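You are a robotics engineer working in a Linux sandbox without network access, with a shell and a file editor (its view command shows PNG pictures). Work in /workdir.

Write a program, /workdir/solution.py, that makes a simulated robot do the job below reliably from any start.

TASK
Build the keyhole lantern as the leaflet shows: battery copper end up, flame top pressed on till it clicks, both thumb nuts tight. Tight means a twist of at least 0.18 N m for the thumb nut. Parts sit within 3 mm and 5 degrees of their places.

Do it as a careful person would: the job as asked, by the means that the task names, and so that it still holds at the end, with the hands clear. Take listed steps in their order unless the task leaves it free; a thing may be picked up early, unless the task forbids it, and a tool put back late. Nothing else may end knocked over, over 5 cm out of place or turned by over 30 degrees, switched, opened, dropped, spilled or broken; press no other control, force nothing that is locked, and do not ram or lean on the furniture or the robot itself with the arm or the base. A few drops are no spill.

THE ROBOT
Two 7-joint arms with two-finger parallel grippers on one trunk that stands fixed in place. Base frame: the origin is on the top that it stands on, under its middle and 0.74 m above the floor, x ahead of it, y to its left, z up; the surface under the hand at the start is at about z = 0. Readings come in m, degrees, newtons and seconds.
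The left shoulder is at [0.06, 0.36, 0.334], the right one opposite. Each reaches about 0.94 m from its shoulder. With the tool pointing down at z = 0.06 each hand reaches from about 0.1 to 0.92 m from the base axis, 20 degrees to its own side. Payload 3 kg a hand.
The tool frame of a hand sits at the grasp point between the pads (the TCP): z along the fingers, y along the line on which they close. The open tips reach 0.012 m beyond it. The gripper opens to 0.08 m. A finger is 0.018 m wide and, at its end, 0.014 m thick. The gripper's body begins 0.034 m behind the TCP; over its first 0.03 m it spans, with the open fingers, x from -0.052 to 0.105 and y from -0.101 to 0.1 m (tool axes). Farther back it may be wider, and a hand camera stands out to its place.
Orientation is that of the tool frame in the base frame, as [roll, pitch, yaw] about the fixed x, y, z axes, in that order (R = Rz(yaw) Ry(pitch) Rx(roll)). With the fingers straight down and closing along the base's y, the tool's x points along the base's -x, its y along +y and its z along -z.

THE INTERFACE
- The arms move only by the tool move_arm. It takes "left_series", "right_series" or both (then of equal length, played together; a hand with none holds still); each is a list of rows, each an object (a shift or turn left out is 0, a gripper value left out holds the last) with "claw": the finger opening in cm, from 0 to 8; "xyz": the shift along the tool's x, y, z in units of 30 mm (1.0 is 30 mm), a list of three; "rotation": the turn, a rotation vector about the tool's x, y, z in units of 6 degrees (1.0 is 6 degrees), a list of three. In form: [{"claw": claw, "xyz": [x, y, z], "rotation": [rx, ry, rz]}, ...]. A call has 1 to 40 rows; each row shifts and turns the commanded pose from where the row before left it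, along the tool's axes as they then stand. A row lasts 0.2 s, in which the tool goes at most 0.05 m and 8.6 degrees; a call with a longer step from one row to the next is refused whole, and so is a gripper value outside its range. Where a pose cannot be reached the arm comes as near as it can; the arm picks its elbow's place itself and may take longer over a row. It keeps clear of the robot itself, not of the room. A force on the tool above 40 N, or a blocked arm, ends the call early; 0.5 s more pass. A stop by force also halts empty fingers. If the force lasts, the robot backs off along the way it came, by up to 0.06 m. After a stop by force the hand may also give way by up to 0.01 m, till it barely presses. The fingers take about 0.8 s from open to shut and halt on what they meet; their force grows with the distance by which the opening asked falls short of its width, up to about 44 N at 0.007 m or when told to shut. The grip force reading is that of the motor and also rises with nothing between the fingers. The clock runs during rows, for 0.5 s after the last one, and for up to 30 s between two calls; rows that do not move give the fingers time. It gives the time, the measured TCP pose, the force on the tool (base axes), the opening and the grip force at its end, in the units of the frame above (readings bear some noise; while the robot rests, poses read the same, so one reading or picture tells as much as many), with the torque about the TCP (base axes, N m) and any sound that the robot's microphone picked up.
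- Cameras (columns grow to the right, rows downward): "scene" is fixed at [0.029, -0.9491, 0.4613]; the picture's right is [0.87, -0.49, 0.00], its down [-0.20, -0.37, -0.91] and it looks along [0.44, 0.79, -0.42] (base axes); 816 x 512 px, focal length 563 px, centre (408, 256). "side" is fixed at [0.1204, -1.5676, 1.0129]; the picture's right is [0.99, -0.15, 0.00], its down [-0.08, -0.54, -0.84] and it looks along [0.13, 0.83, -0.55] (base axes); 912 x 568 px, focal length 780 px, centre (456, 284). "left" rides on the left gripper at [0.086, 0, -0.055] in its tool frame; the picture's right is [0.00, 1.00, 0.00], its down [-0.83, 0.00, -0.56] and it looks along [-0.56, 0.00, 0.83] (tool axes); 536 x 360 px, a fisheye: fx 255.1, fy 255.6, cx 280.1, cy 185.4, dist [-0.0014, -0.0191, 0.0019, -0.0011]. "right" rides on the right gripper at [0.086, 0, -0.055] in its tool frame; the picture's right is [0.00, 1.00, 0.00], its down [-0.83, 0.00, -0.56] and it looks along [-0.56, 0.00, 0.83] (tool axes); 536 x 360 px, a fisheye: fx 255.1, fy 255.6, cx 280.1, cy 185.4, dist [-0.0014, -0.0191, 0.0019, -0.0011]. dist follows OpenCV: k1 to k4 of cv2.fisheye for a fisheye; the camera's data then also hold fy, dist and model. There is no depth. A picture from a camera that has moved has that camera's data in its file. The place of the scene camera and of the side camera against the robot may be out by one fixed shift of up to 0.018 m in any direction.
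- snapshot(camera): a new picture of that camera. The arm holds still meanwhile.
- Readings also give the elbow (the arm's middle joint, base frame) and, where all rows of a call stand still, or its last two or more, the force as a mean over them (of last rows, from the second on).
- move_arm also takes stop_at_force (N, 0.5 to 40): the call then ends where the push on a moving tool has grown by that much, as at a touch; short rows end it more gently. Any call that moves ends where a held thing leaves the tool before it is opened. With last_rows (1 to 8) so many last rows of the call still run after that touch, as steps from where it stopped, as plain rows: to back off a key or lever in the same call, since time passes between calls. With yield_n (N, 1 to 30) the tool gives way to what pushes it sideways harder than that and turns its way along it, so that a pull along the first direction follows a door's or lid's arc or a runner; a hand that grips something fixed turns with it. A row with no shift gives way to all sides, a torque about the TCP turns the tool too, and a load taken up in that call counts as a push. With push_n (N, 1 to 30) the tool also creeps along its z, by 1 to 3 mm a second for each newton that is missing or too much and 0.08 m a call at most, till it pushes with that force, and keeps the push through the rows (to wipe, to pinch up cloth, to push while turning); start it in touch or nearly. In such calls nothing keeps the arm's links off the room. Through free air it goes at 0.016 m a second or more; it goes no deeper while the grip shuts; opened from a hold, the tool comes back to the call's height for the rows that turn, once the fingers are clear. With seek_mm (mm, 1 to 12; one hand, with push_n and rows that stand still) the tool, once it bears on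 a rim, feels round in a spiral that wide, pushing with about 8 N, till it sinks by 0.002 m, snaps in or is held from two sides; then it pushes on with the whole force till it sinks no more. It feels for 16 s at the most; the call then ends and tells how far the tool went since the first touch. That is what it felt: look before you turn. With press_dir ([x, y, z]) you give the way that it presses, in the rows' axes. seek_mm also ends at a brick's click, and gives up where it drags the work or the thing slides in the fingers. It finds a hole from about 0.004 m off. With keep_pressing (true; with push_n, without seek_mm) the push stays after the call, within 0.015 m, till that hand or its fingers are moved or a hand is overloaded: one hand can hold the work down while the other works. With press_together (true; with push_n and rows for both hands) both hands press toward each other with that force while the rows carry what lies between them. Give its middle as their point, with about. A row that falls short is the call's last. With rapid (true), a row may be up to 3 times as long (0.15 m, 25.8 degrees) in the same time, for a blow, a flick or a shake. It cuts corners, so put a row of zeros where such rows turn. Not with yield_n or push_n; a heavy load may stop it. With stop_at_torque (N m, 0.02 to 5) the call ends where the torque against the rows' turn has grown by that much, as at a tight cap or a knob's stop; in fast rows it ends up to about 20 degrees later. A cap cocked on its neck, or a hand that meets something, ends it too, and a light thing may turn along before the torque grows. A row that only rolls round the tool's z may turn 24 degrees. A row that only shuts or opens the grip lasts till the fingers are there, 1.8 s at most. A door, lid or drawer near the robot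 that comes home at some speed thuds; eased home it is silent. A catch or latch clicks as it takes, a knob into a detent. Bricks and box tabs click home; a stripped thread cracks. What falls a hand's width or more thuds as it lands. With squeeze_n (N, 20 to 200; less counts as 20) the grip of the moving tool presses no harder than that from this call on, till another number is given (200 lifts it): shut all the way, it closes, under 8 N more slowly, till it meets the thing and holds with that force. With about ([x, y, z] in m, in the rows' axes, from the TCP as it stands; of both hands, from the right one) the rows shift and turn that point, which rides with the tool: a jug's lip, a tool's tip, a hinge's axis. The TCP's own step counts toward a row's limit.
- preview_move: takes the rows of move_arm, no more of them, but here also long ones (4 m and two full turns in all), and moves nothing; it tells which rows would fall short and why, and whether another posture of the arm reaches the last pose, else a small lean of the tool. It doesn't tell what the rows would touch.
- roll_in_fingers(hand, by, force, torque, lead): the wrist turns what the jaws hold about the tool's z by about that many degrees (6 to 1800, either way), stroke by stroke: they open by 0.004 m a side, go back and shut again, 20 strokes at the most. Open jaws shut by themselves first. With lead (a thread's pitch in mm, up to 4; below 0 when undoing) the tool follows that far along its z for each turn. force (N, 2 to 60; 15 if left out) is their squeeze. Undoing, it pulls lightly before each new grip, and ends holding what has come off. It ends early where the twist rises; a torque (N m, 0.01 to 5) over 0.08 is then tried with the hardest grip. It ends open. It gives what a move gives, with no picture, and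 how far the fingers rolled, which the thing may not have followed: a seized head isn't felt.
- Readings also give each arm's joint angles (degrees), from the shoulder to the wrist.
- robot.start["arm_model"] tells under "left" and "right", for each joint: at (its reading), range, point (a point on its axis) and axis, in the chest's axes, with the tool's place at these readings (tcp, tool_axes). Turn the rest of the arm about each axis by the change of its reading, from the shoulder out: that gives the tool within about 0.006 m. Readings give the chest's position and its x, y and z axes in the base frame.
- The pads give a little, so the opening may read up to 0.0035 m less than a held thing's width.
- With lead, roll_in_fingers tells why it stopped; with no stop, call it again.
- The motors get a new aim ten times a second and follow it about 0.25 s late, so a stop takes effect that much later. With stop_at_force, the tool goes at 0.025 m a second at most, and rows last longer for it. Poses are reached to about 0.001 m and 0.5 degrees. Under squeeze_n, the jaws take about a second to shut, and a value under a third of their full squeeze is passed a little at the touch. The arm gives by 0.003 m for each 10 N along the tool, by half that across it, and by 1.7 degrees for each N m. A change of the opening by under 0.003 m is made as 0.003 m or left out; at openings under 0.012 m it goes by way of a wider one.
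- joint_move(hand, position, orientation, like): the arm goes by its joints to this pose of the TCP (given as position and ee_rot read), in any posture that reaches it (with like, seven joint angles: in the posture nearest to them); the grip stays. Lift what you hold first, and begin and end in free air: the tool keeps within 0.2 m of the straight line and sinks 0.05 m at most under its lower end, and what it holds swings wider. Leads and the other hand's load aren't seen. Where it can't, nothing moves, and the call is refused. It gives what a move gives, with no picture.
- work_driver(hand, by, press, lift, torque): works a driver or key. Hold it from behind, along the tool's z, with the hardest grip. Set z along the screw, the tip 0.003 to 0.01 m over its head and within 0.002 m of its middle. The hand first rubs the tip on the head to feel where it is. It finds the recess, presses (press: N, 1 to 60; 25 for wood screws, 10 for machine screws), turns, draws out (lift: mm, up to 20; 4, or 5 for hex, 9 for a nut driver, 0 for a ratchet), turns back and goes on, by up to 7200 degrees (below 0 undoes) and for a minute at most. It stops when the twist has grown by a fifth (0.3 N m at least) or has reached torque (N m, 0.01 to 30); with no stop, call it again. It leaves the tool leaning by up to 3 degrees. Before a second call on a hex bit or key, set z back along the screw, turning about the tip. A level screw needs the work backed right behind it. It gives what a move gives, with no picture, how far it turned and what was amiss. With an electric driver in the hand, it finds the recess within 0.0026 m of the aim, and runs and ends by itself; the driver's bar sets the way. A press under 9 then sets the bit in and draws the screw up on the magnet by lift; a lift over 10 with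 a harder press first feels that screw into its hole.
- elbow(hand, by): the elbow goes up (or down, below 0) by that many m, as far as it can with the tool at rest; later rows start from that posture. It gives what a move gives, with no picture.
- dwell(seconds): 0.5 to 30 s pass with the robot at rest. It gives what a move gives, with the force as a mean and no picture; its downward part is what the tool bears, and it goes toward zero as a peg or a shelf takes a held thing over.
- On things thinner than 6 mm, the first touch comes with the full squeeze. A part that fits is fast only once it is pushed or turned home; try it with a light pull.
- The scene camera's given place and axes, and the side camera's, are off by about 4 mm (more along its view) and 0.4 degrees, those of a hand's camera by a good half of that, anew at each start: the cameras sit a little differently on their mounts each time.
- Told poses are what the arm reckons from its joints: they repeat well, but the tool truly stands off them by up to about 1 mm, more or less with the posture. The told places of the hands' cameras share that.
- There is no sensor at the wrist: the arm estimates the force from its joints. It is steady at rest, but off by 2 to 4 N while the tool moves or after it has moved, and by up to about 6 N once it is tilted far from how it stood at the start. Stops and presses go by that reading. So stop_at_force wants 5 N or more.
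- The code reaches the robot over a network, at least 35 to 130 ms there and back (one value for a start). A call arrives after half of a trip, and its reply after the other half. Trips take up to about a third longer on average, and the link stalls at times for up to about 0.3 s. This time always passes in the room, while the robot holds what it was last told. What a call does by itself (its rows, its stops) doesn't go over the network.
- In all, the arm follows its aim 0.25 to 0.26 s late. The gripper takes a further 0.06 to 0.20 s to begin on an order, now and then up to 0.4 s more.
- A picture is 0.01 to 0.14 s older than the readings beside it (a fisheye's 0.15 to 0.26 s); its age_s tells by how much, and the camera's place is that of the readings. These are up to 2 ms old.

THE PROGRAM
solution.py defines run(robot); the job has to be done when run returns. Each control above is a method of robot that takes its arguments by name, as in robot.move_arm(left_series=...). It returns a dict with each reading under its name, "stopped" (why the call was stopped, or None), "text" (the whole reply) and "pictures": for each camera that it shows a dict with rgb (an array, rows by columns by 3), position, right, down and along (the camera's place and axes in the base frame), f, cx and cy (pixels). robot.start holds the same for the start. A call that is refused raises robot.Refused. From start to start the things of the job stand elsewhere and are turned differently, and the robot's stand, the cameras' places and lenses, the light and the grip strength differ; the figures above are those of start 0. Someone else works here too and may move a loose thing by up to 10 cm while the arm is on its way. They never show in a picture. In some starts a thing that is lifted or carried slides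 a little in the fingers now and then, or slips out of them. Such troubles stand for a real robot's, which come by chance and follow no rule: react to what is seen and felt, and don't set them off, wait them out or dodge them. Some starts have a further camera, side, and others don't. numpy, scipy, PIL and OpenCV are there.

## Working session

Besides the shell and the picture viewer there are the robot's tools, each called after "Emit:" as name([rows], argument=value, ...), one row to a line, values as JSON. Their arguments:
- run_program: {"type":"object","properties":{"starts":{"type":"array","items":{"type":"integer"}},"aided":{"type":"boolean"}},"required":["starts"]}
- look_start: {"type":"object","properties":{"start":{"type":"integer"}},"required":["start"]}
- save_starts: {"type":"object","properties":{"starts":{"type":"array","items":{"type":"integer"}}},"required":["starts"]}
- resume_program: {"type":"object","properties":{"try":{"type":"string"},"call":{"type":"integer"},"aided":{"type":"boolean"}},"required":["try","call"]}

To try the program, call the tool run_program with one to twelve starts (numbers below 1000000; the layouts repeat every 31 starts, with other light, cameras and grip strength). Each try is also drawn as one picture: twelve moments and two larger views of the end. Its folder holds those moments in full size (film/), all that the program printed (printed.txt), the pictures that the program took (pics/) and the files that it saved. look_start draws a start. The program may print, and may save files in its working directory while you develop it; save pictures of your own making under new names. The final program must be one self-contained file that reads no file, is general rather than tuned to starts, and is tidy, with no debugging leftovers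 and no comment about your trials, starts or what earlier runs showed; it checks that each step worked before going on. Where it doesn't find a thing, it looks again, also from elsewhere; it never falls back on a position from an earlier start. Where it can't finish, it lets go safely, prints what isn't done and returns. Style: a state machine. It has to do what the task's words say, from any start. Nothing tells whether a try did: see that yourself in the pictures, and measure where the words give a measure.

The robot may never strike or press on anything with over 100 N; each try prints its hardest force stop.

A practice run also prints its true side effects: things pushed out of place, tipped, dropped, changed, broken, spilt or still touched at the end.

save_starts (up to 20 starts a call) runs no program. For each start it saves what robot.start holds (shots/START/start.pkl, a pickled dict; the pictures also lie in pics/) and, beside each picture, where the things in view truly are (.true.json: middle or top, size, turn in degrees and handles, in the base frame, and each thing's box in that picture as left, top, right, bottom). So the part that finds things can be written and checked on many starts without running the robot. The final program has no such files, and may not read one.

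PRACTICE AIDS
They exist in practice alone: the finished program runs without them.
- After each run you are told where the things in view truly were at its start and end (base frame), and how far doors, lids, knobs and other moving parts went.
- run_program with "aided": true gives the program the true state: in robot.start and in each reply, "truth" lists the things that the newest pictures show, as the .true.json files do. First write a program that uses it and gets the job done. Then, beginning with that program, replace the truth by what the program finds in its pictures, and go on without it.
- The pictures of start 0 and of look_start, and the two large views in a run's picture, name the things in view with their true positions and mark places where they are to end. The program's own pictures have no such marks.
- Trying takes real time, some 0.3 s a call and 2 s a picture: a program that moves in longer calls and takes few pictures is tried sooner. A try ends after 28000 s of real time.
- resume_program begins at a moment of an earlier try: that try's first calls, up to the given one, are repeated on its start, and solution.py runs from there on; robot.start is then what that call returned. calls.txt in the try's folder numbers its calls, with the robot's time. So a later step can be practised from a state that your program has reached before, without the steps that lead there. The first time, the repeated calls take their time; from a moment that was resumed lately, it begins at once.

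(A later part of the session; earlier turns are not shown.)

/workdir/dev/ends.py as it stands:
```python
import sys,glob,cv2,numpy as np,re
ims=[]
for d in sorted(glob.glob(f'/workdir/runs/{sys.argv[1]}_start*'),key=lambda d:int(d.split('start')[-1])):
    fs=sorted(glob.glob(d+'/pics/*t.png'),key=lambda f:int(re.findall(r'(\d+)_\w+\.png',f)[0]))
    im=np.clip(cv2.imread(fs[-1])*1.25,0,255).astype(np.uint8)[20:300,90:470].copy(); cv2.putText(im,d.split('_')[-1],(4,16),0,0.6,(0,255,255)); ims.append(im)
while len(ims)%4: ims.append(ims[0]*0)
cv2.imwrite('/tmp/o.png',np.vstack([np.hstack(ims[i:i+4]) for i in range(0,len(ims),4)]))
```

Emit:
run_program(starts=[90,91,92,93,94,95,96,97,98,99,100,101])

```text
start 90: the program ran to its end; ended at 1407 s after 816 calls; force stops 0; side effects: none; picture: runs/065_start90/film.png
truly, at the start (base frame, m): grooved post middle [0.316, 0.509, 0.084], turned -84.0 degrees; lantern panel middle [0.309, 0.368, 0.072], turned -84.0 degrees; grooved post middle [0.396, 0.518, 0.084], turned -84.0 degrees; lantern panel middle [0.351, 0.373, 0.072], turned -84.0 degrees; grooved post middle [0.323, 0.449, 0.084], turned -84.0 degrees; lantern panel middle [0.392, 0.378, 0.072], turned -84.0 degrees; grooved post middle [0.402, 0.458, 0.084], turned -84.0 degrees; lantern panel middle [0.434, 0.382, 0.072], turned -84.0 degrees; candle dish middle [0.021, -0.156, 0.008], turned 151.0 degrees; candle body middle [0.302, -0.359, 0.021], turned -62.0 degrees; battery middle [0.182, 0.1, 0.025], turned 1.0 degrees; amber tube middle [0.276, -0.023, 0.049], turned 147.0 degrees; lantern roof middle [0.49, -0.217, 0.015], turned -87.0 degrees; lantern handle middle [0.408, 0.166, 0.027], turned 106.0 degrees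; flame top middle [0.18, -0.014, 0.02], turned -97.0 degrees; thumb nut middle [0.354, -0.037, 0.009], turned 137.0 degrees
truly, at the end (base frame, m): grooved post middle [0.253, 0.102, 0.08], turned 5.0 degrees; lantern panel middle [0.3, 0.106, 0.086], turned 5.0 degrees; grooved post middle [0.346, 0.11, 0.08], turned 95.0 degrees; lantern panel middle [0.249, 0.149, 0.086], turned -85.0 degrees; grooved post middle [0.245, 0.196, 0.08], turned -85.0 degrees; lantern panel middle [0.342, 0.157, 0.086], turned -85.0 degrees; grooved post middle [0.338, 0.204, 0.08], turned -175.0 degrees; lantern panel middle [0.292, 0.2, 0.086], turned -175.0 degrees; candle dish middle [0.296, 0.154, 0.026], turned 149.0 degrees; candle body middle [0.296, 0.155, 0.043], turned -124.0 degrees; battery middle [0.296, 0.155, 0.051], turned 65.0 degrees; amber tube middle [0.295, 0.154, 0.077], turned -126.0 degrees; lantern roof middle [0.296, 0.153, 0.166], turned -85.0 degrees; lantern handle middle [0.296, 0.153, 0.191], turned 95.0 degrees; flame top middle [0.296, 0.155, 0.084], turned 5.0 degrees; thumb nut middle [0.302, 0.075, 0.18], turned 150.0 degrees
The lantern is built.

start 91: the program ran to its end; ended at 1392 s after 854 calls; force stops 0; side effects: none; picture: runs/065_start91/film.png
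truly, at the start (base frame, m): grooved post middle [0.446, 0.457, 0.084], turned -104.0 degrees; lantern panel middle [0.39, 0.327, 0.072], turned -104.0 degrees; grooved post middle [0.524, 0.437, 0.084], turned -104.0 degrees; lantern panel middle [0.431, 0.317, 0.072], turned -104.0 degrees; grooved post middle [0.432, 0.398, 0.084], turned -104.0 degrees; lantern panel middle [0.472, 0.307, 0.072], turned -104.0 degrees; grooved post middle [0.509, 0.379, 0.084], turned -104.0 degrees; lantern panel middle [0.512, 0.297, 0.072], turned -104.0 degrees; candle dish middle [0.11, -0.106, 0.008], turned 114.0 degrees; candle body middle [0.02, -0.231, 0.021], turned -63.0 degrees; battery middle [0.361, -0.344, 0.025], turned 158.0 degrees; amber tube middle [0.165, 0.095, 0.049], turned 17.0 degrees; lantern roof middle [0.4, -0.166, 0.015], turned -99.0 degrees; lantern handle middle [0.28, -0.148, 0.027], turned 74.0 degrees; flame top middle [0.396, -0.425, 0.02], turned 154.0 degrees; thumb nut middle [0.181, 0.0, 0.009], turned 128.0 degrees
truly, at the end (base frame, m): grooved post middle [0.344, 0.02, 0.08], turned 81.0 degrees; lantern panel middle [0.351, 0.067, 0.086], turned -99.0 degrees; grooved post middle [0.266, 0.128, 0.08], turned -99.0 degrees; lantern panel middle [0.259, 0.082, 0.086], turned -99.0 degrees; grooved post middle [0.358, 0.113, 0.08], turned 171.0 degrees; lantern panel middle [0.312, 0.121, 0.086], turned -9.0 degrees; grooved post middle [0.251, 0.035, 0.08], turned -9.0 degrees; lantern panel middle [0.297, 0.028, 0.086], turned 171.0 degrees; candle dish middle [0.304, 0.075, 0.026], turned 3.0 degrees; candle body middle [0.303, 0.075, 0.043], turned -116.0 degrees; amber tube middle [0.305, 0.075, 0.077], turned 30.0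 degrees; lantern roof middle [0.305, 0.075, 0.166], turned -99.0 degrees; lantern handle middle [0.305, 0.075, 0.191], turned 81.0 degrees; flame top middle [0.303, 0.075, 0.084], turned -51.0 degrees; thumb nut middle [0.292, -0.003, 0.18], turned -121.0 degrees; thumb nut middle [0.317, 0.151, 0.18], turned -54.0 degrees
approach: the roof is not where it was
The lantern is built.

start 92: the program ran to its end; ended at 1227 s after 754 calls; force stops 0; side effects: none; picture: runs/065_start92/film.png
truly, at the start (base frame, m): grooved post middle [0.362, 0.366, 0.084], turned -85.0 degrees; lantern panel middle [0.351, 0.226, 0.072], turned -85.0 degrees; grooved post middle [0.442, 0.373, 0.084], turned -85.0 degrees; lantern panel middle [0.392, 0.229, 0.072], turned -85.0 degrees; grooved post middle [0.367, 0.306, 0.084], turned -85.0 degrees; lantern panel middle [0.434, 0.233, 0.072], turned -85.0 degrees; grooved post middle [0.447, 0.313, 0.084], turned -85.0 degrees; lantern panel middle [0.476, 0.236, 0.072], turned -85.0 degrees; candle dish middle [0.318, -0.163, 0.008], turned -178.0 degrees; candle body middle [0.479, -0.354, 0.021], turned 34.0 degrees; battery middle [0.165, 0.007, 0.025], turned -139.0 degrees; amber tube middle [0.292, -0.392, 0.049], turned -169.0 degrees; lantern roof middle [0.454, -0.172, 0.015], turned -87.0 degrees; lantern handle middle [0.476, 0.064, 0.027], turned -71.0 degrees; flame top middle [0.156, -0.196, 0.02], turned -154.0 degrees; thumb nut middle [0.372, -0.336, 0.009], turned -172.0 degrees
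truly, at the end (base frame, m): grooved post middle [0.278, -0.022, 0.08], turned 7.0 degrees; lantern panel middle [0.366, 0.036, 0.086], turned -83.0 degrees; grooved post middle [0.36, 0.082, 0.08], turned -173.0 degrees; lantern panel middle [0.314, 0.076, 0.086], turned 7.0 degrees; grooved post middle [0.267, 0.071, 0.08], turned -83.0 degrees; lantern panel middle [0.273, 0.024, 0.086], turned -83.0 degrees; grooved post middle [0.372, -0.011, 0.08], turned 97.0 degrees; lantern panel middle [0.326, -0.017, 0.086], turned -173.0 degrees; candle dish middle [0.32, 0.03, 0.026], turned 114.0 degrees; candle body middle [0.321, 0.03, 0.043], turned -56.0 degrees; amber tube middle [0.321, 0.03, 0.077], turned 130.0 degrees; lantern roof middle [0.32, 0.029, 0.166], turned -84.0 degrees; lantern handle middle [0.32, 0.029, 0.191], turned 97.0 degrees; flame top middle [0.321, 0.03, 0.084], turned -155.0 degrees; thumb nut middle [0.328, -0.048, 0.18], turned 97.0 degrees; thumb nut middle [0.31, 0.107, 0.18], turned 149.0 degrees
The lantern is built.

start 93: the program ran to its end; ended at 1409 s after 906 calls; force stops 0; side effects: none; picture: runs/065_start93/film.png
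truly, at the start (base frame, m): grooved post middle [0.291, 0.251, 0.084], turned -77.0 degrees; lantern panel middle [0.299, 0.111, 0.072], turned -77.0 degrees; grooved post middle [0.369, 0.269, 0.084], turned -77.0 degrees; lantern panel middle [0.34, 0.12, 0.072], turned -77.0 degrees; grooved post middle [0.304, 0.193, 0.084], turned -77.0 degrees; lantern panel middle [0.381, 0.129, 0.072], turned -77.0 degrees; grooved post middle [0.382, 0.211, 0.084], turned -77.0 degrees; lantern panel middle [0.422, 0.139, 0.072], turned -77.0 degrees; candle dish middle [0.185, -0.334, 0.008], turned 38.0 degrees; candle body middle [0.404, -0.492, 0.021], turned 165.0 degrees; battery middle [0.25, -0.306, 0.025], turned -126.0 degrees; amber tube middle [0.498, -0.497, 0.049], turned -173.0 degrees; lantern roof middle [0.45, -0.313, 0.015], turned -115.0 degrees; lantern handle middle [0.416, -0.04, 0.027], turned -77.0 degrees; flame top middle [0.179, -0.09, 0.02], turned 36.0 degrees; thumb nut middle [0.477, -0.043, 0.009], turned -126.0 degrees
truly, at the end (base frame, m): grooved post middle [0.269, -0.14, 0.08], turned 15.0 degrees; lantern panel middle [0.291, -0.038, 0.086], turned 15.0 degrees; grooved post middle [0.36, -0.117, 0.08], turned 105.0 degrees; lantern panel middle [0.348, -0.071, 0.086], turned -75.0 degrees; grooved post middle [0.245, -0.049, 0.08], turned -76.0 degrees; lantern panel middle [0.315, -0.129, 0.086], turned -166.0 degrees; grooved post middle [0.336, -0.026, 0.08], turned -166.0 degrees; lantern panel middle [0.258, -0.095, 0.086], turned -75.0 degrees; candle dish middle [0.303, -0.083, 0.026], turned 111.0 degrees; candle body middle [0.304, -0.084, 0.043], turned -15.0 degrees; battery middle [0.304, -0.084, 0.051], turned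 -126.0 degrees; amber tube middle [0.304, -0.083, 0.077], turned 15.0 degrees; lantern roof middle [0.302, -0.083, 0.166], turned -76.0 degrees; lantern handle middle [0.303, -0.082, 0.191], turned -76.0 degrees; flame top middle [0.304, -0.084, 0.084], turned -2.0 degrees; thumb nut middle [0.283, -0.008, 0.18], turned 68.0 degrees
grasp: stopped in row 4 (right hand): the held thing left the tool; the commanded pose is now the measured one
The lantern is built.

start 94: the program ran to its end; ended at 1457 s after 872 calls; force stops 0; side effects: none; picture: runs/065_start94/film.png
truly, at the start (base frame, m): grooved post middle [0.444, 0.402, 0.084], turned -102.0 degrees; lantern panel middle [0.391, 0.272, 0.072], turned -102.0 degrees; grooved post middle [0.522, 0.385, 0.084], turned -102.0 degrees; lantern panel middle [0.432, 0.263, 0.072], turned -102.0 degrees; grooved post middle [0.431, 0.344, 0.084], turned -102.0 degrees; lantern panel middle [0.473, 0.254, 0.072], turned -102.0 degrees; grooved post middle [0.509, 0.327, 0.084], turned -102.0 degrees; lantern panel middle [0.514, 0.245, 0.072], turned -102.0 degrees; candle dish middle [0.146, 0.088, 0.008], turned -22.0 degrees; candle body middle [0.247, -0.312, 0.021], turned -162.0 degrees; battery middle [0.079, -0.095, 0.025], turned 30.0 degrees; amber tube middle [0.258, -0.129, 0.049], turned 125.0 degrees; lantern roof middle [0.392, -0.169, 0.015], turned -95.0 degrees; lantern handle middle [0.477, 0.08, 0.027], turned -108.0 degrees; flame top middle [0.184, -0.102, 0.02], turned 56.0 degrees; thumb nut middle [0.079, -0.048, 0.009], turned 159.0 degrees
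truly, at the end (base frame, m): grooved post middle [0.273, 0.132, 0.08], turned -101.0 degrees; lantern panel middle [0.357, 0.069, 0.086], turned -100.0 degrees; grooved post middle [0.256, 0.039, 0.08], turned -10.0 degrees; lantern panel middle [0.319, 0.123, 0.086], turned -10.0 degrees; grooved post middle [0.348, 0.023, 0.08], turned 80.0 degrees; lantern panel middle [0.264, 0.085, 0.086], turned -100.0 degrees; grooved post middle [0.365, 0.115, 0.08], turned 171.0 degrees; lantern panel middle [0.303, 0.03, 0.086], turned 170.0 degrees; candle dish middle [0.311, 0.078, 0.026], turned 126.0 degrees; candle body middle [0.311, 0.078, 0.043], turned -143.0 degrees; battery middle [0.311, 0.078, 0.051], turned 119.0 degrees; amber tube middle [0.311, 0.077, 0.077], turned 122.0 degrees; lantern roof middle [0.311, 0.077, 0.166], turned -100.0 degrees; lantern handle middle [0.311, 0.077, 0.191], turned -100.0 degrees; flame top middle [0.311, 0.078, 0.084], turned -7.0 degrees; thumb nut middle [0.324, 0.154, 0.18], turned -156.0 degrees
approach: the candle body is not where it was
The lantern is built.

start 95: the program ran to its end; ended at 1214 s after 767 calls; force stops 0; side effects: none; picture: runs/065_start95/film.png
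truly, at the start (base frame, m): grooved post middle [0.32, 0.472, 0.084], turned -77.0 degrees; lantern panel middle [0.328, 0.331, 0.072], turned -77.0 degrees; grooved post middle [0.398, 0.489, 0.084], turned -77.0 degrees; lantern panel middle [0.369, 0.34, 0.072], turned -77.0 degrees; grooved post middle [0.333, 0.413, 0.084], turned -77.0 degrees; lantern panel middle [0.41, 0.35, 0.072], turned -77.0 degrees; grooved post middle [0.411, 0.431, 0.084], turned -77.0 degrees; lantern panel middle [0.451, 0.359, 0.072], turned -77.0 degrees; candle dish middle [0.185, 0.107, 0.008], turned -82.0 degrees; candle body middle [0.404, -0.269, 0.021], turned 47.0 degrees; battery middle [0.222, -0.124, 0.025], turned 168.0 degrees; amber tube middle [0.111, -0.143, 0.049], turned -103.0 degrees; lantern roof middle [0.439, -0.083, 0.015], turned -68.0 degrees; lantern handle middle [0.406, 0.134, 0.027], turned -87.0 degrees; flame top middle [0.501, -0.267, 0.02], turned 172.0 degrees; thumb nut middle [0.207, -0.036, 0.009], turned 1.0 degrees
truly, at the end (base frame, m): grooved post middle [0.259, 0.092, 0.08], turned 9.0 degrees; lantern panel middle [0.306, 0.099, 0.086], turned 8.0 degrees; grooved post middle [0.352, 0.105, 0.08], turned 98.0 degrees; lantern panel middle [0.292, 0.192, 0.086], turned 9.0 degrees; grooved post middle [0.245, 0.185, 0.08], turned -82.0 degrees; lantern panel middle [0.345, 0.152, 0.086], turned -81.0 degrees; grooved post middle [0.338, 0.198, 0.08], turned -172.0 degrees; lantern panel middle [0.252, 0.138, 0.086], turned 99.0 degrees; candle dish middle [0.299, 0.145, 0.026], turned 55.0 degrees; candle body middle [0.299, 0.146, 0.043], turned -117.0 degrees; battery middle [0.299, 0.146, 0.051], turned 122.0 degrees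; amber tube middle [0.299, 0.146, 0.077], turned -146.0 degrees; lantern roof middle [0.299, 0.145, 0.166], turned -82.0 degrees; lantern handle middle [0.299, 0.145, 0.191], turned -81.0 degrees; flame top middle [0.299, 0.146, 0.084], turned -67.0 degrees; thumb nut middle [0.31, 0.068, 0.18], turned -103.0 degrees
The lantern is built.

start 96: the program ran to its end; ended at 1475 s after 885 calls; force stops 0; side effects: none; picture: runs/065_start96/film.png
truly, at the start (base frame, m): grooved post middle [0.502, 0.475, 0.084], turned -109.0 degrees; lantern panel middle [0.434, 0.351, 0.072], turned -109.0 degrees; grooved post middle [0.577, 0.449, 0.084], turned -109.0 degrees; lantern panel middle [0.474, 0.338, 0.072], turned -109.0 degrees; grooved post middle [0.482, 0.418, 0.084], turned -109.0 degrees; lantern panel middle [0.513, 0.324, 0.072], turned -109.0 degrees; grooved post middle [0.557, 0.392, 0.084], turned -109.0 degrees; lantern panel middle [0.553, 0.31, 0.072], turned -109.0 degrees; candle dish middle [0.198, -0.032, 0.008], turned -20.0 degrees; candle body middle [0.082, -0.153, 0.021], turned -150.0 degrees; battery middle [0.245, -0.214, 0.025], turned -159.0 degrees; amber tube middle [0.123, -0.245, 0.049], turned 26.0 degrees; lantern roof middle [0.377, -0.102, 0.015], turned -114.0 degrees; lantern handle middle [0.252, 0.179, 0.027], turned 76.0 degrees; flame top middle [0.472, 0.042, 0.02], turned 64.0 degrees; thumb nut middle [0.164, 0.094, 0.009], turned -153.0 degrees
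truly, at the end (base frame, m): grooved post middle [0.306, 0.191, 0.08], turned -104.0 degrees; lantern panel middle [0.387, 0.124, 0.086], turned 77.0 degrees; grooved post middle [0.284, 0.1, 0.08], turned -14.0 degrees; lantern panel middle [0.296, 0.146, 0.086], turned -104.0 degrees; grooved post middle [0.398, 0.169, 0.08], turned 166.0 degrees; lantern panel middle [0.352, 0.18, 0.086], turned 167.0 degrees; grooved post middle [0.376, 0.078, 0.08], turned 76.0 degrees; lantern panel middle [0.331, 0.089, 0.086], turned 166.0 degrees; candle dish middle [0.342, 0.135, 0.026], turned 110.0 degrees; candle body middle [0.343, 0.135, 0.043], turned -98.0 degrees; battery middle [0.343, 0.135, 0.051], turned 172.0 degrees; amber tube middle [0.343, 0.135, 0.077], turned -160.0 degrees; lantern roof middle [0.341, 0.135, 0.166], turned 76.0 degrees; lantern handle middle [0.341, 0.134, 0.191], turned 76.0 degrees; flame top middle [0.343, 0.135, 0.084], turned 12.0 degrees; thumb nut middle [0.323, 0.059, 0.18], turned -88.0 degrees
approach: the candle body is not where it was
The lantern is built.

start 97: the program ran to its end; ended at 1267 s after 791 calls; force stops 0; side effects: none; picture: runs/065_start97/film.png
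truly, at the start (base frame, m): grooved post middle [0.405, 0.455, 0.084], turned -94.0 degrees; lantern panel middle [0.372, 0.318, 0.072], turned -94.0 degrees; grooved post middle [0.484, 0.449, 0.084], turned -94.0 degrees; lantern panel middle [0.414, 0.315, 0.072], turned -94.0 degrees; grooved post middle [0.4, 0.395, 0.084], turned -94.0 degrees; lantern panel middle [0.456, 0.312, 0.072], turned -94.0 degrees; grooved post middle [0.48, 0.39, 0.084], turned -94.0 degrees; lantern panel middle [0.498, 0.309, 0.072], turned -94.0 degrees; candle dish middle [0.295, -0.322, 0.008], turned -25.0 degrees; candle body middle [0.105, 0.072, 0.021], turned -135.0 degrees; battery middle [0.323, -0.074, 0.025], turned 57.0 degrees; amber tube middle [0.134, -0.08, 0.049], turned -20.0 degrees; lantern roof middle [0.429, -0.163, 0.015], turned -99.0 degrees; lantern handle middle [0.451, 0.097, 0.027], turned -92.0 degrees; flame top middle [0.38, -0.3, 0.02], turned -95.0 degrees; thumb nut middle [0.208, -0.082, 0.009], turned 52.0 degrees
truly, at the end (base frame, m): grooved post middle [0.366, 0.119, 0.08], turned 177.0 degrees; lantern panel middle [0.319, 0.122, 0.086], turned -3.0 degrees; grooved post middle [0.267, 0.031, 0.08], turned -4.0 degrees; lantern panel middle [0.364, 0.072, 0.086], turned -93.0 degrees; grooved post middle [0.361, 0.026, 0.08], turned 87.0 degrees; lantern panel middle [0.269, 0.078, 0.086], turned -93.0 degrees; grooved post middle [0.272, 0.125, 0.08], turned -93.0 degrees; lantern panel middle [0.314, 0.028, 0.086], turned -3.0 degrees; candle body middle [0.317, 0.074, 0.043], turned 101.0 degrees; battery middle [0.317, 0.074, 0.051], turned -29.0 degrees; amber tube middle [0.317, 0.074, 0.077], turned 67.0 degrees; lantern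 roof middle [0.317, 0.076, 0.166], turned 87.0 degrees; lantern handle middle [0.316, 0.076, 0.191], turned -93.0 degrees; thumb nut middle [0.312, -0.003, 0.18], turned 116.0 degrees; thumb nut middle [0.321, 0.153, 0.18], turned 103.0 degrees
The lantern is built.

start 98: the program ran to its end; ended at 1406 s after 884 calls; force stops 0; side effects: none; picture: runs/065_start98/film.png
truly, at the start (base frame, m): grooved post middle [0.361, 0.365, 0.084], turned -96.0 degrees; lantern panel middle [0.323, 0.23, 0.072], turned -96.0 degrees; grooved post middle [0.441, 0.357, 0.084], turned -96.0 degrees; lantern panel middle [0.365, 0.225, 0.072], turned -96.0 degrees; grooved post middle [0.355, 0.306, 0.084], turned -96.0 degrees; lantern panel middle [0.407, 0.221, 0.072], turned -96.0 degrees; grooved post middle [0.434, 0.297, 0.084], turned -96.0 degrees; lantern panel middle [0.448, 0.216, 0.072], turned -96.0 degrees; candle dish middle [0.055, -0.126, 0.008], turned 129.0 degrees; candle body middle [0.453, -0.363, 0.021], turned 73.0 degrees; battery middle [0.185, -0.141, 0.025], turned -59.0 degrees; amber tube middle [0.201, -0.438, 0.049], turned 146.0 degrees; lantern roof middle [0.417, -0.213, 0.015], turned -83.0 degrees; lantern handle middle [0.433, 0.031, 0.027], turned -95.0 degrees; flame top middle [0.293, -0.311, 0.02], turned 95.0 degrees; thumb nut middle [0.276, -0.154, 0.009], turned 36.0 degrees
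truly, at the end (base frame, m): grooved post middle [0.251, -0.053, 0.08], turned 2.0 degrees; lantern panel middle [0.343, -0.001, 0.086], turned -87.0 degrees; grooved post middle [0.345, -0.049, 0.08], turned 93.0 degrees; lantern panel middle [0.294, 0.043, 0.086], turned 2.0 degrees; grooved post middle [0.247, 0.041, 0.08], turned -87.0 degrees; lantern panel middle [0.25, -0.006, 0.086], turned -88.0 degrees; grooved post middle [0.341, 0.045, 0.08], turned -177.0 degrees; lantern panel middle [0.299, -0.051, 0.086], turned -178.0 degrees; candle body middle [0.298, -0.004, 0.043], turned 145.0 degrees; battery middle [0.298, -0.004, 0.051], turned 21.0 degrees; amber tube middle [0.298, -0.005, 0.077], turned 66.0 degrees; lantern roof middle [0.297, -0.004, 0.166], turned -87.0 degrees; lantern handle middle [0.296, -0.004, 0.191], turned -87.0 degrees; flame top middle [0.298, -0.004, 0.084], turned 134.0 degrees; thumb nut middle [0.293, 0.074, 0.18], turned 110.0 degrees; thumb nut middle [0.299, -0.082, 0.18], turned 28.0 degrees
approach: the roof is not where it was
The lantern is built.

start 99: the program ran to its end; ended at 1361 s after 847 calls; force stops 0; side effects: none; picture: runs/065_start99/film.png
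truly, at the start (base frame, m): grooved post middle [0.392, 0.371, 0.084], turned -95.0 degrees; lantern panel middle [0.357, 0.234, 0.072], turned -95.0 degrees; grooved post middle [0.471, 0.364, 0.084], turned -95.0 degrees; lantern panel middle [0.398, 0.231, 0.072], turned -95.0 degrees; grooved post middle [0.386, 0.311, 0.084], turned -95.0 degrees; lantern panel middle [0.44, 0.227, 0.072], turned -95.0 degrees; grooved post middle [0.466, 0.304, 0.084], turned -95.0 degrees; lantern panel middle [0.482, 0.223, 0.072], turned -95.0 degrees; candle dish middle [0.161, 0.069, 0.008], turned 37.0 degrees; candle body middle [0.147, -0.244, 0.021], turned 149.0 degrees; battery middle [0.336, -0.227, 0.025], turned 105.0 degrees; amber tube middle [0.135, -0.02, 0.049], turned -90.0 degrees; lantern roof middle [0.462, -0.413, 0.015], turned 37.0 degrees; lantern handle middle [0.452, -0.042, 0.027], turned 96.0 degrees; flame top middle [0.208, -0.203, 0.02], turned -1.0 degrees; thumb nut middle [0.293, -0.333, 0.009], turned -82.0 degrees
truly, at the end (base frame, m): grooved post middle [0.361, -0.043, 0.08], turned 91.0 degrees; lantern panel middle [0.361, 0.005, 0.086], turned -90.0 degrees; grooved post middle [0.267, -0.043, 0.08], turned 0.0 degrees; lantern panel middle [0.313, 0.051, 0.086], turned 0.0 degrees; grooved post middle [0.36, 0.051, 0.08], turned 180.0 degrees; lantern panel middle [0.314, -0.043, 0.086], turned 180.0 degrees; grooved post middle [0.267, 0.051, 0.08], turned -90.0 degrees; lantern panel middle [0.267, 0.005, 0.086], turned -90.0 degrees; candle dish middle [0.314, 0.004, 0.026], turned 109.0 degrees; candle body middle [0.315, 0.003, 0.043], turned 37.0 degrees; battery middle [0.314, 0.003, 0.051], turned -128.0 degrees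; amber tube middle [0.314, 0.003, 0.077], turned -14.0 degrees; lantern roof middle [0.314, 0.005, 0.166], turned 90.0 degrees; lantern handle middle [0.313, 0.005, 0.191], turned 90.0 degrees; flame top middle [0.315, 0.003, 0.084], turned 67.0 degrees; thumb nut middle [0.314, 0.082, 0.18], turned -131.0 degrees
grasp: stopped in row 3 (right hand): the held thing left the tool; the commanded pose is now the measured one
The lantern is built.

start 100: the program ran to its end; ended at 1288 s after 772 calls; force stops 0; side effects: none; picture: runs/065_start100/film.png
truly, at the start (base frame, m): grooved post middle [0.437, 0.512, 0.084], turned -98.0 degrees; lantern panel middle [0.395, 0.378, 0.072], turned -98.0 degrees; grooved post middle [0.516, 0.501, 0.084], turned -98.0 degrees; lantern panel middle [0.436, 0.372, 0.072], turned -98.0 degrees; grooved post middle [0.429, 0.453, 0.084], turned -98.0 degrees; lantern panel middle [0.478, 0.366, 0.072], turned -98.0 degrees; grooved post middle [0.508, 0.442, 0.084], turned -98.0 degrees; lantern panel middle [0.52, 0.36, 0.072], turned -98.0 degrees; candle dish middle [0.178, 0.039, 0.008], turned 168.0 degrees; candle body middle [0.221, -0.254, 0.021], turned -97.0 degrees; battery middle [0.46, -0.207, 0.025], turned 158.0 degrees; amber tube middle [0.287, -0.028, 0.049], turned -102.0 degrees; lantern roof middle [0.456, -0.073, 0.015], turned -96.0 degrees; lantern handle middle [0.491, 0.165, 0.027], turned -121.0 degrees; flame top middle [0.108, -0.034, 0.02], turned 176.0 degrees; thumb nut middle [0.3, -0.158, 0.009], turned -149.0 degrees
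truly, at the end (base frame, m): grooved post middle [0.289, 0.106, 0.08], turned -4.0 degrees; lantern panel middle [0.386, 0.146, 0.086], turned -94.0 degrees; grooved post middle [0.389, 0.193, 0.08], turned 176.0 degrees; lantern panel middle [0.336, 0.103, 0.086], turned 176.0 degrees; grooved post middle [0.382, 0.099, 0.08], turned 85.0 degrees; lantern panel middle [0.342, 0.196, 0.086], turned 176.0 degrees; grooved post middle [0.295, 0.2, 0.08], turned -94.0 degrees; lantern panel middle [0.292, 0.154, 0.086], turned 86.0 degrees; candle dish middle [0.339, 0.149, 0.026], turned -77.0 degrees; candle body middle [0.34, 0.149, 0.043], turned -86.0 degrees; battery middle [0.34, 0.149, 0.051], turned 153.0 degrees; amber tube middle [0.34, 0.15, 0.077], turned -23.0 degrees; lantern roof middle [0.339, 0.15, 0.166], turned 86.0 degrees; lantern handle middle [0.339, 0.149, 0.191], turned -94.0 degrees; thumb nut middle [0.333, 0.072, 0.18], turned 79.0 degrees; thumb nut middle [0.345, 0.227, 0.18], turned 13.0 degrees
The lantern is built.

start 101: the program ran to its end; ended at 1299 s after 829 calls; force stops 0; side effects: none; picture: runs/065_start101/film.png
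truly, at the start (base frame, m): grooved post middle [0.357, 0.276, 0.084], turned -85.0 degrees; lantern panel middle [0.348, 0.136, 0.072], turned -85.0 degrees; grooved post middle [0.437, 0.284, 0.084], turned -85.0 degrees; lantern panel middle [0.39, 0.14, 0.072], turned -85.0 degrees; grooved post middle [0.363, 0.216, 0.084], turned -85.0 degrees; lantern panel middle [0.431, 0.144, 0.072], turned -85.0 degrees; grooved post middle [0.443, 0.224, 0.084], turned -85.0 degrees; lantern panel middle [0.473, 0.148, 0.072], turned -85.0 degrees; candle dish middle [0.179, -0.21, 0.008], turned 115.0 degrees; candle body middle [0.29, -0.309, 0.021], turned -168.0 degrees; battery middle [0.208, -0.462, 0.025], turned 149.0 degrees; amber tube middle [0.484, -0.407, 0.049], turned 18.0 degrees; lantern roof middle [0.415, -0.262, 0.015], turned -89.0 degrees; lantern handle middle [0.399, -0.031, 0.027], turned -83.0 degrees; flame top middle [0.283, -0.392, 0.02], turned -107.0 degrees; thumb nut middle [0.462, -0.125, 0.009], turned -59.0 degrees
truly, at the end (base frame, m): grooved post middle [0.34, -0.003, 0.08], turned -180.0 degrees; lantern panel middle [0.341, -0.049, 0.086], turned -89.0 degrees; grooved post middle [0.341, -0.097, 0.08], turned 91.0 degrees; lantern panel middle [0.247, -0.051, 0.086], turned -90.0 degrees; grooved post middle [0.246, -0.004, 0.08], turned -90.0 degrees; lantern panel middle [0.294, -0.003, 0.086], turned 1.0 degrees; grooved post middle [0.247, -0.098, 0.08], turned 0.0 degrees; lantern panel middle [0.295, -0.098, 0.086], turned -179.0 degrees; candle dish middle [0.294, -0.051, 0.026], turned 4.0 degrees; candle body middle [0.294, -0.05, 0.043], turned 173.0 degrees; battery middle [0.294, -0.051, 0.051], turned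 115.0 degrees; amber tube middle [0.295, -0.05, 0.077], turned 27.0 degrees; lantern roof middle [0.293, -0.05, 0.166], turned -90.0 degrees; lantern handle middle [0.293, -0.05, 0.191], turned 90.0 degrees; flame top middle [0.294, -0.05, 0.084], turned 166.0 degrees; thumb nut middle [0.293, 0.028, 0.18], turned -32.0 degrees
The lantern is built.
```

```bash
cd /workdir; cmp solution.py dev/final_053.py && cmp solution.py runs/065_start90/solution.py && echo identical; python3 dev/lint.py; grep -c "left the tool\|slipped" runs/053_start*/printed.txt runs/065_start*/printed.txt | grep -v ":0"; grep -h "not where it was" runs/053_start*/printed.txt runs/065_start*/printed.txt | wc -l; grep -L "The lantern is built" runs/053_start*/printed.txt runs/065_start*/printed.txt; python3 dev/ends.py 065; cp /tmp/o.png /tmp/ends65.png; cat dev/bare.py; ls runs/065_start91/film
```

```text
identical
attrs never read set()
default never used glide step
2413 lines; longest 139 []
runs/053_start82/printed.txt:4
runs/065_start93/printed.txt:1
runs/065_start99/printed.txt:1
6
"""Helpers for runs of the final build (no logs): first_world(run) replays the first survey from its pictures."""
exec(open('/workdir/dev/lib.py').read())
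np.set_printoptions(suppress=True,linewidth=200)
def files(run): return dict(sorted((int(re.findall(r'(\d+)_\w+\.png',f)[0]),f) for f in glob.glob(f'/workdir/runs/{run}/pics/*t.png') if '/000_' not in f))
def first_world(run):
    fs=files(run); cams={'l':Camera(),'r':Camera()}
    view=lambda n,opening=0.08: load_view(fs[n],cams[fs[n].split('_')[-1][0]],opening)
    views=[v for v in map(view,list(fs)[:10]) if abs(v.told[2,3]-0.41)<0.003]
    for c in cams.values():
        own=[v for v in views if v.camera is c]; c.align(own); c.balance(own)
    VERBOSE[0]=False; w=World(); w.take_stock(views,leaflet_steps()[0]); VERBOSE[0]=True
    return w,view
00_0s.png
01_37s.png
02_105s.png
03_152s.png
04_239s.png
05_343s.png
06_474s.png
07_650s.png
08_905s.png
09_1062s.png
10_1243s.png
11_1392s.png
```

View /tmp/ends65.png

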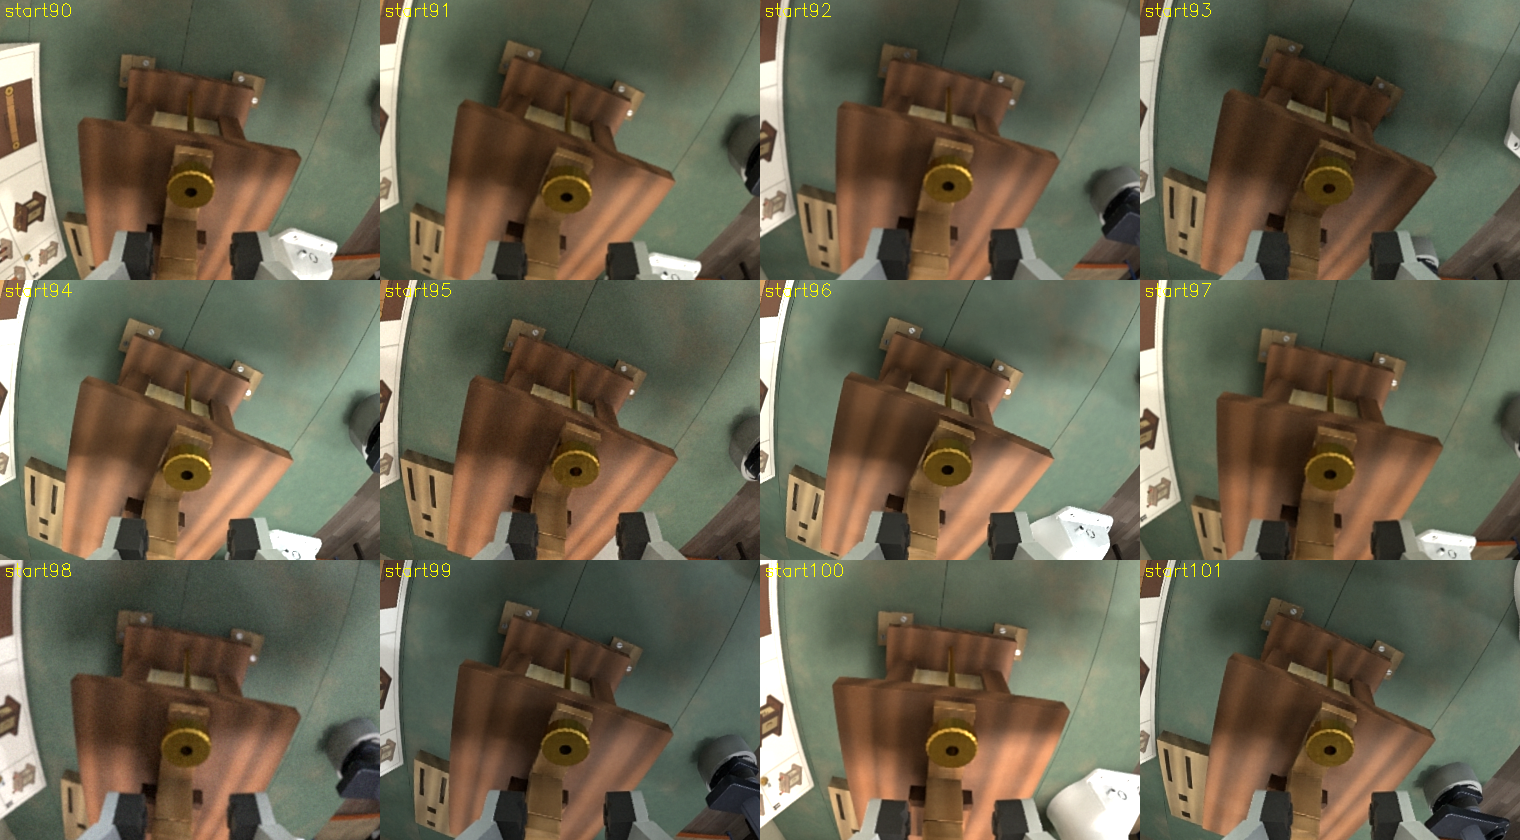

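```bash
cd /workdir && python3 - <<'E'
import glob,re,cv2,numpy as np
ims=[]
for r in [f'065_start{n}' for n in range(90,102)]+['053_start79','053_start83','053_start86']:
    calls=[l.split()[3] for l in open(f'runs/{r}/calls.txt')]
    s=''.join({'move_arm':'m','dwell':'d','snapshot':'s'}.get(c,'x') for c in calls)
    fs=[f for f in sorted(glob.glob(f'runs/{r}/pics/*t.png'),key=lambda f:int(re.findall(r'(\d+)_\w+\.png',f)[0])) if '/000_' not in f]
    press=s.index('smmmmmds')+7; bat=s.rindex('smmmmds',0,press)+6
    print(r,len(fs),s.count('s'))
    for k in (bat,press):
        im=np.clip(cv2.imread(fs[s[:k].count('s')])*1.3,0,255).astype(np.uint8)[130:340,170:390].copy()
        cv2.putText(im,r[9:],(4,16),0,0.6,(0,255,255)); ims.append(im)
cv2.imwrite('/tmp/inner65.png',np.vstack([np.hstack(ims[i:i+6]) for i in range(0,len(ims),6)]))
E
```

```text
065_start90 116 116
065_start91 123 123
065_start92 105 105
065_start93 133 133
065_start94 125 125
065_start95 108 108
065_start96 127 127
065_start97 112 112
065_start98 130 130
065_start99 125 125
065_start100 108 108
065_start101 117 117
053_start79 113 113
053_start83 111 111
053_start86 109 109
```

View /tmp/inner65.png

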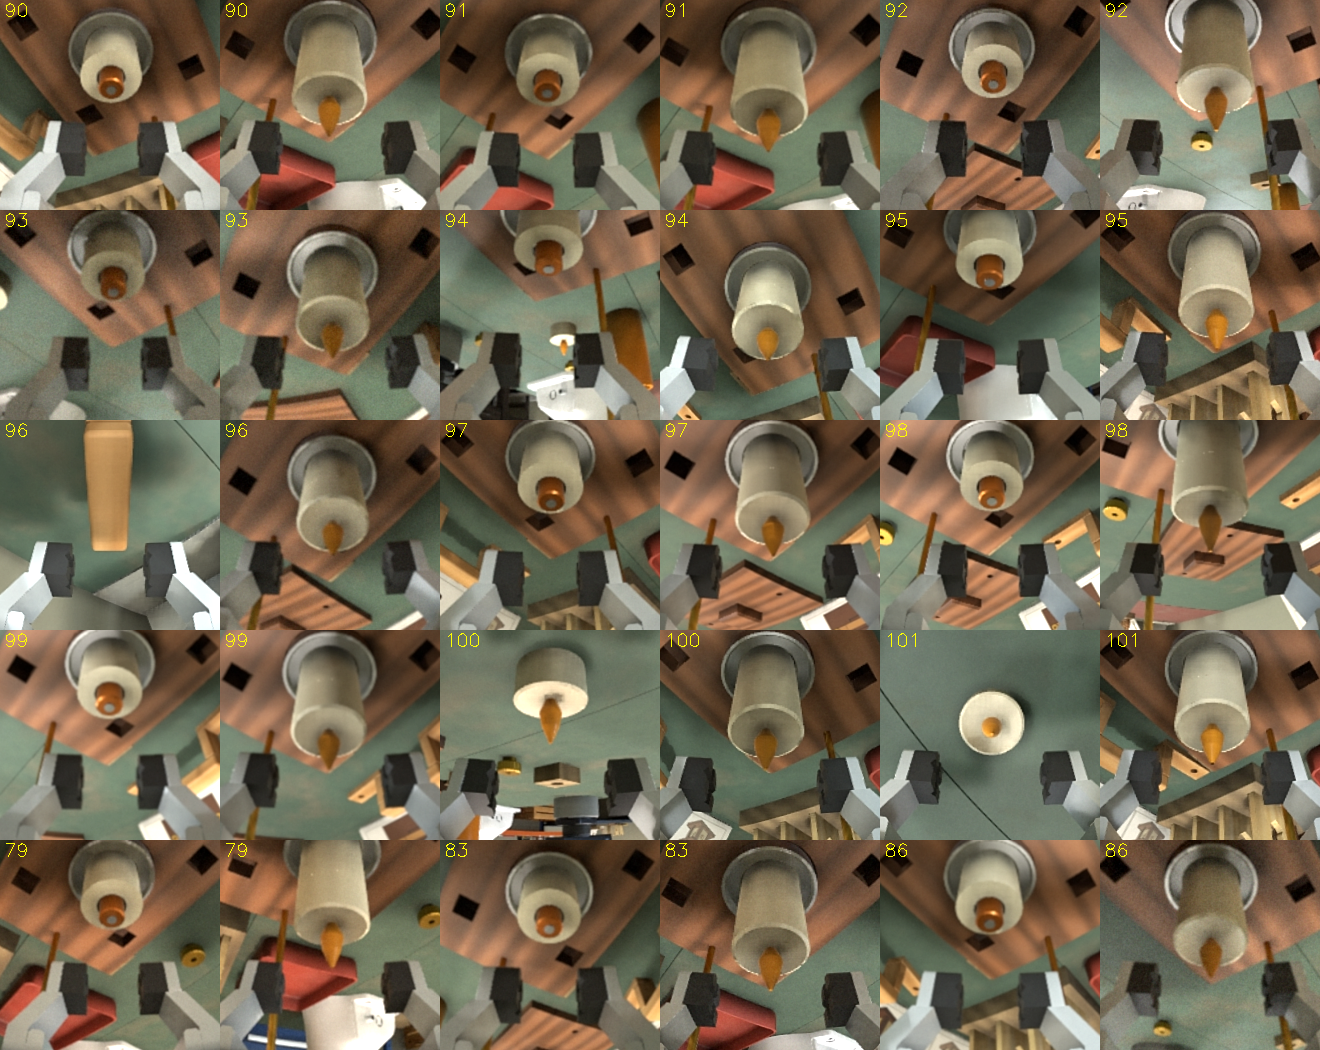

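```bash
cd /workdir && python3 - <<'E'
import glob,re,cv2,numpy as np
ims=[]
for r in [f'065_start{n}' for n in (96,100,101)]+[f'053_start{n}' for n in (78,80,81,82,84,85,87,88,89)]:
    calls=[l.split()[3] for l in open(f'runs/{r}/calls.txt')]
    s=''.join({'move_arm':'m','dwell':'d','snapshot':'s'}.get(c,'x') for c in calls)
    fs=[f for f in sorted(glob.glob(f'runs/{r}/pics/*t.png'),key=lambda f:int(re.findall(r'(\d+)_\w+\.png',f)[0])) if '/000_' not in f]
    press=s.index('smmmmmds')+7; a=s.rindex('smmmmds',0,press)+6; b=s.rindex('smmmmds',0,a-1)+6
    for k in (b,a,press):
        im=np.clip(cv2.imread(fs[s[:k].count('s')])*1.3,0,255).astype(np.uint8)[110:310,170:390].copy()
        cv2.putText(im,r[9:],(4,16),0,0.6,(0,255,255)); ims.append(im)
cv2.imwrite('/tmp/inner53.png',np.vstack([np.hstack(ims[i:i+6]) for i in range(0,len(ims),6)]))
E
```

```text
(no output)
```

View /tmp/inner53.png

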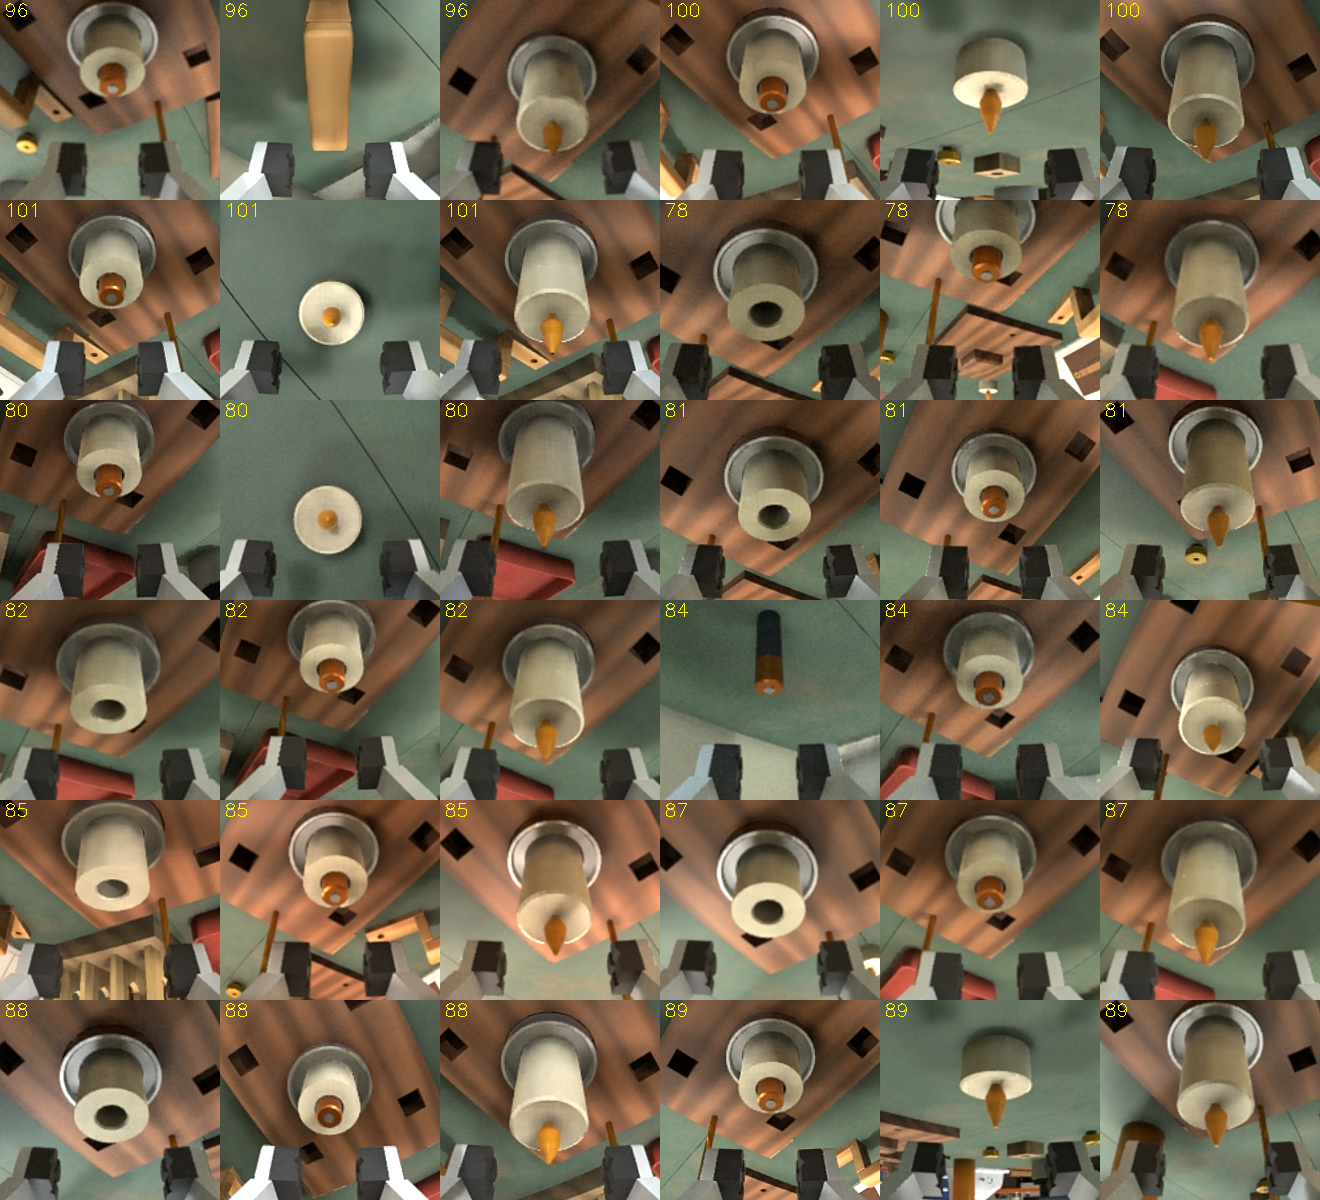

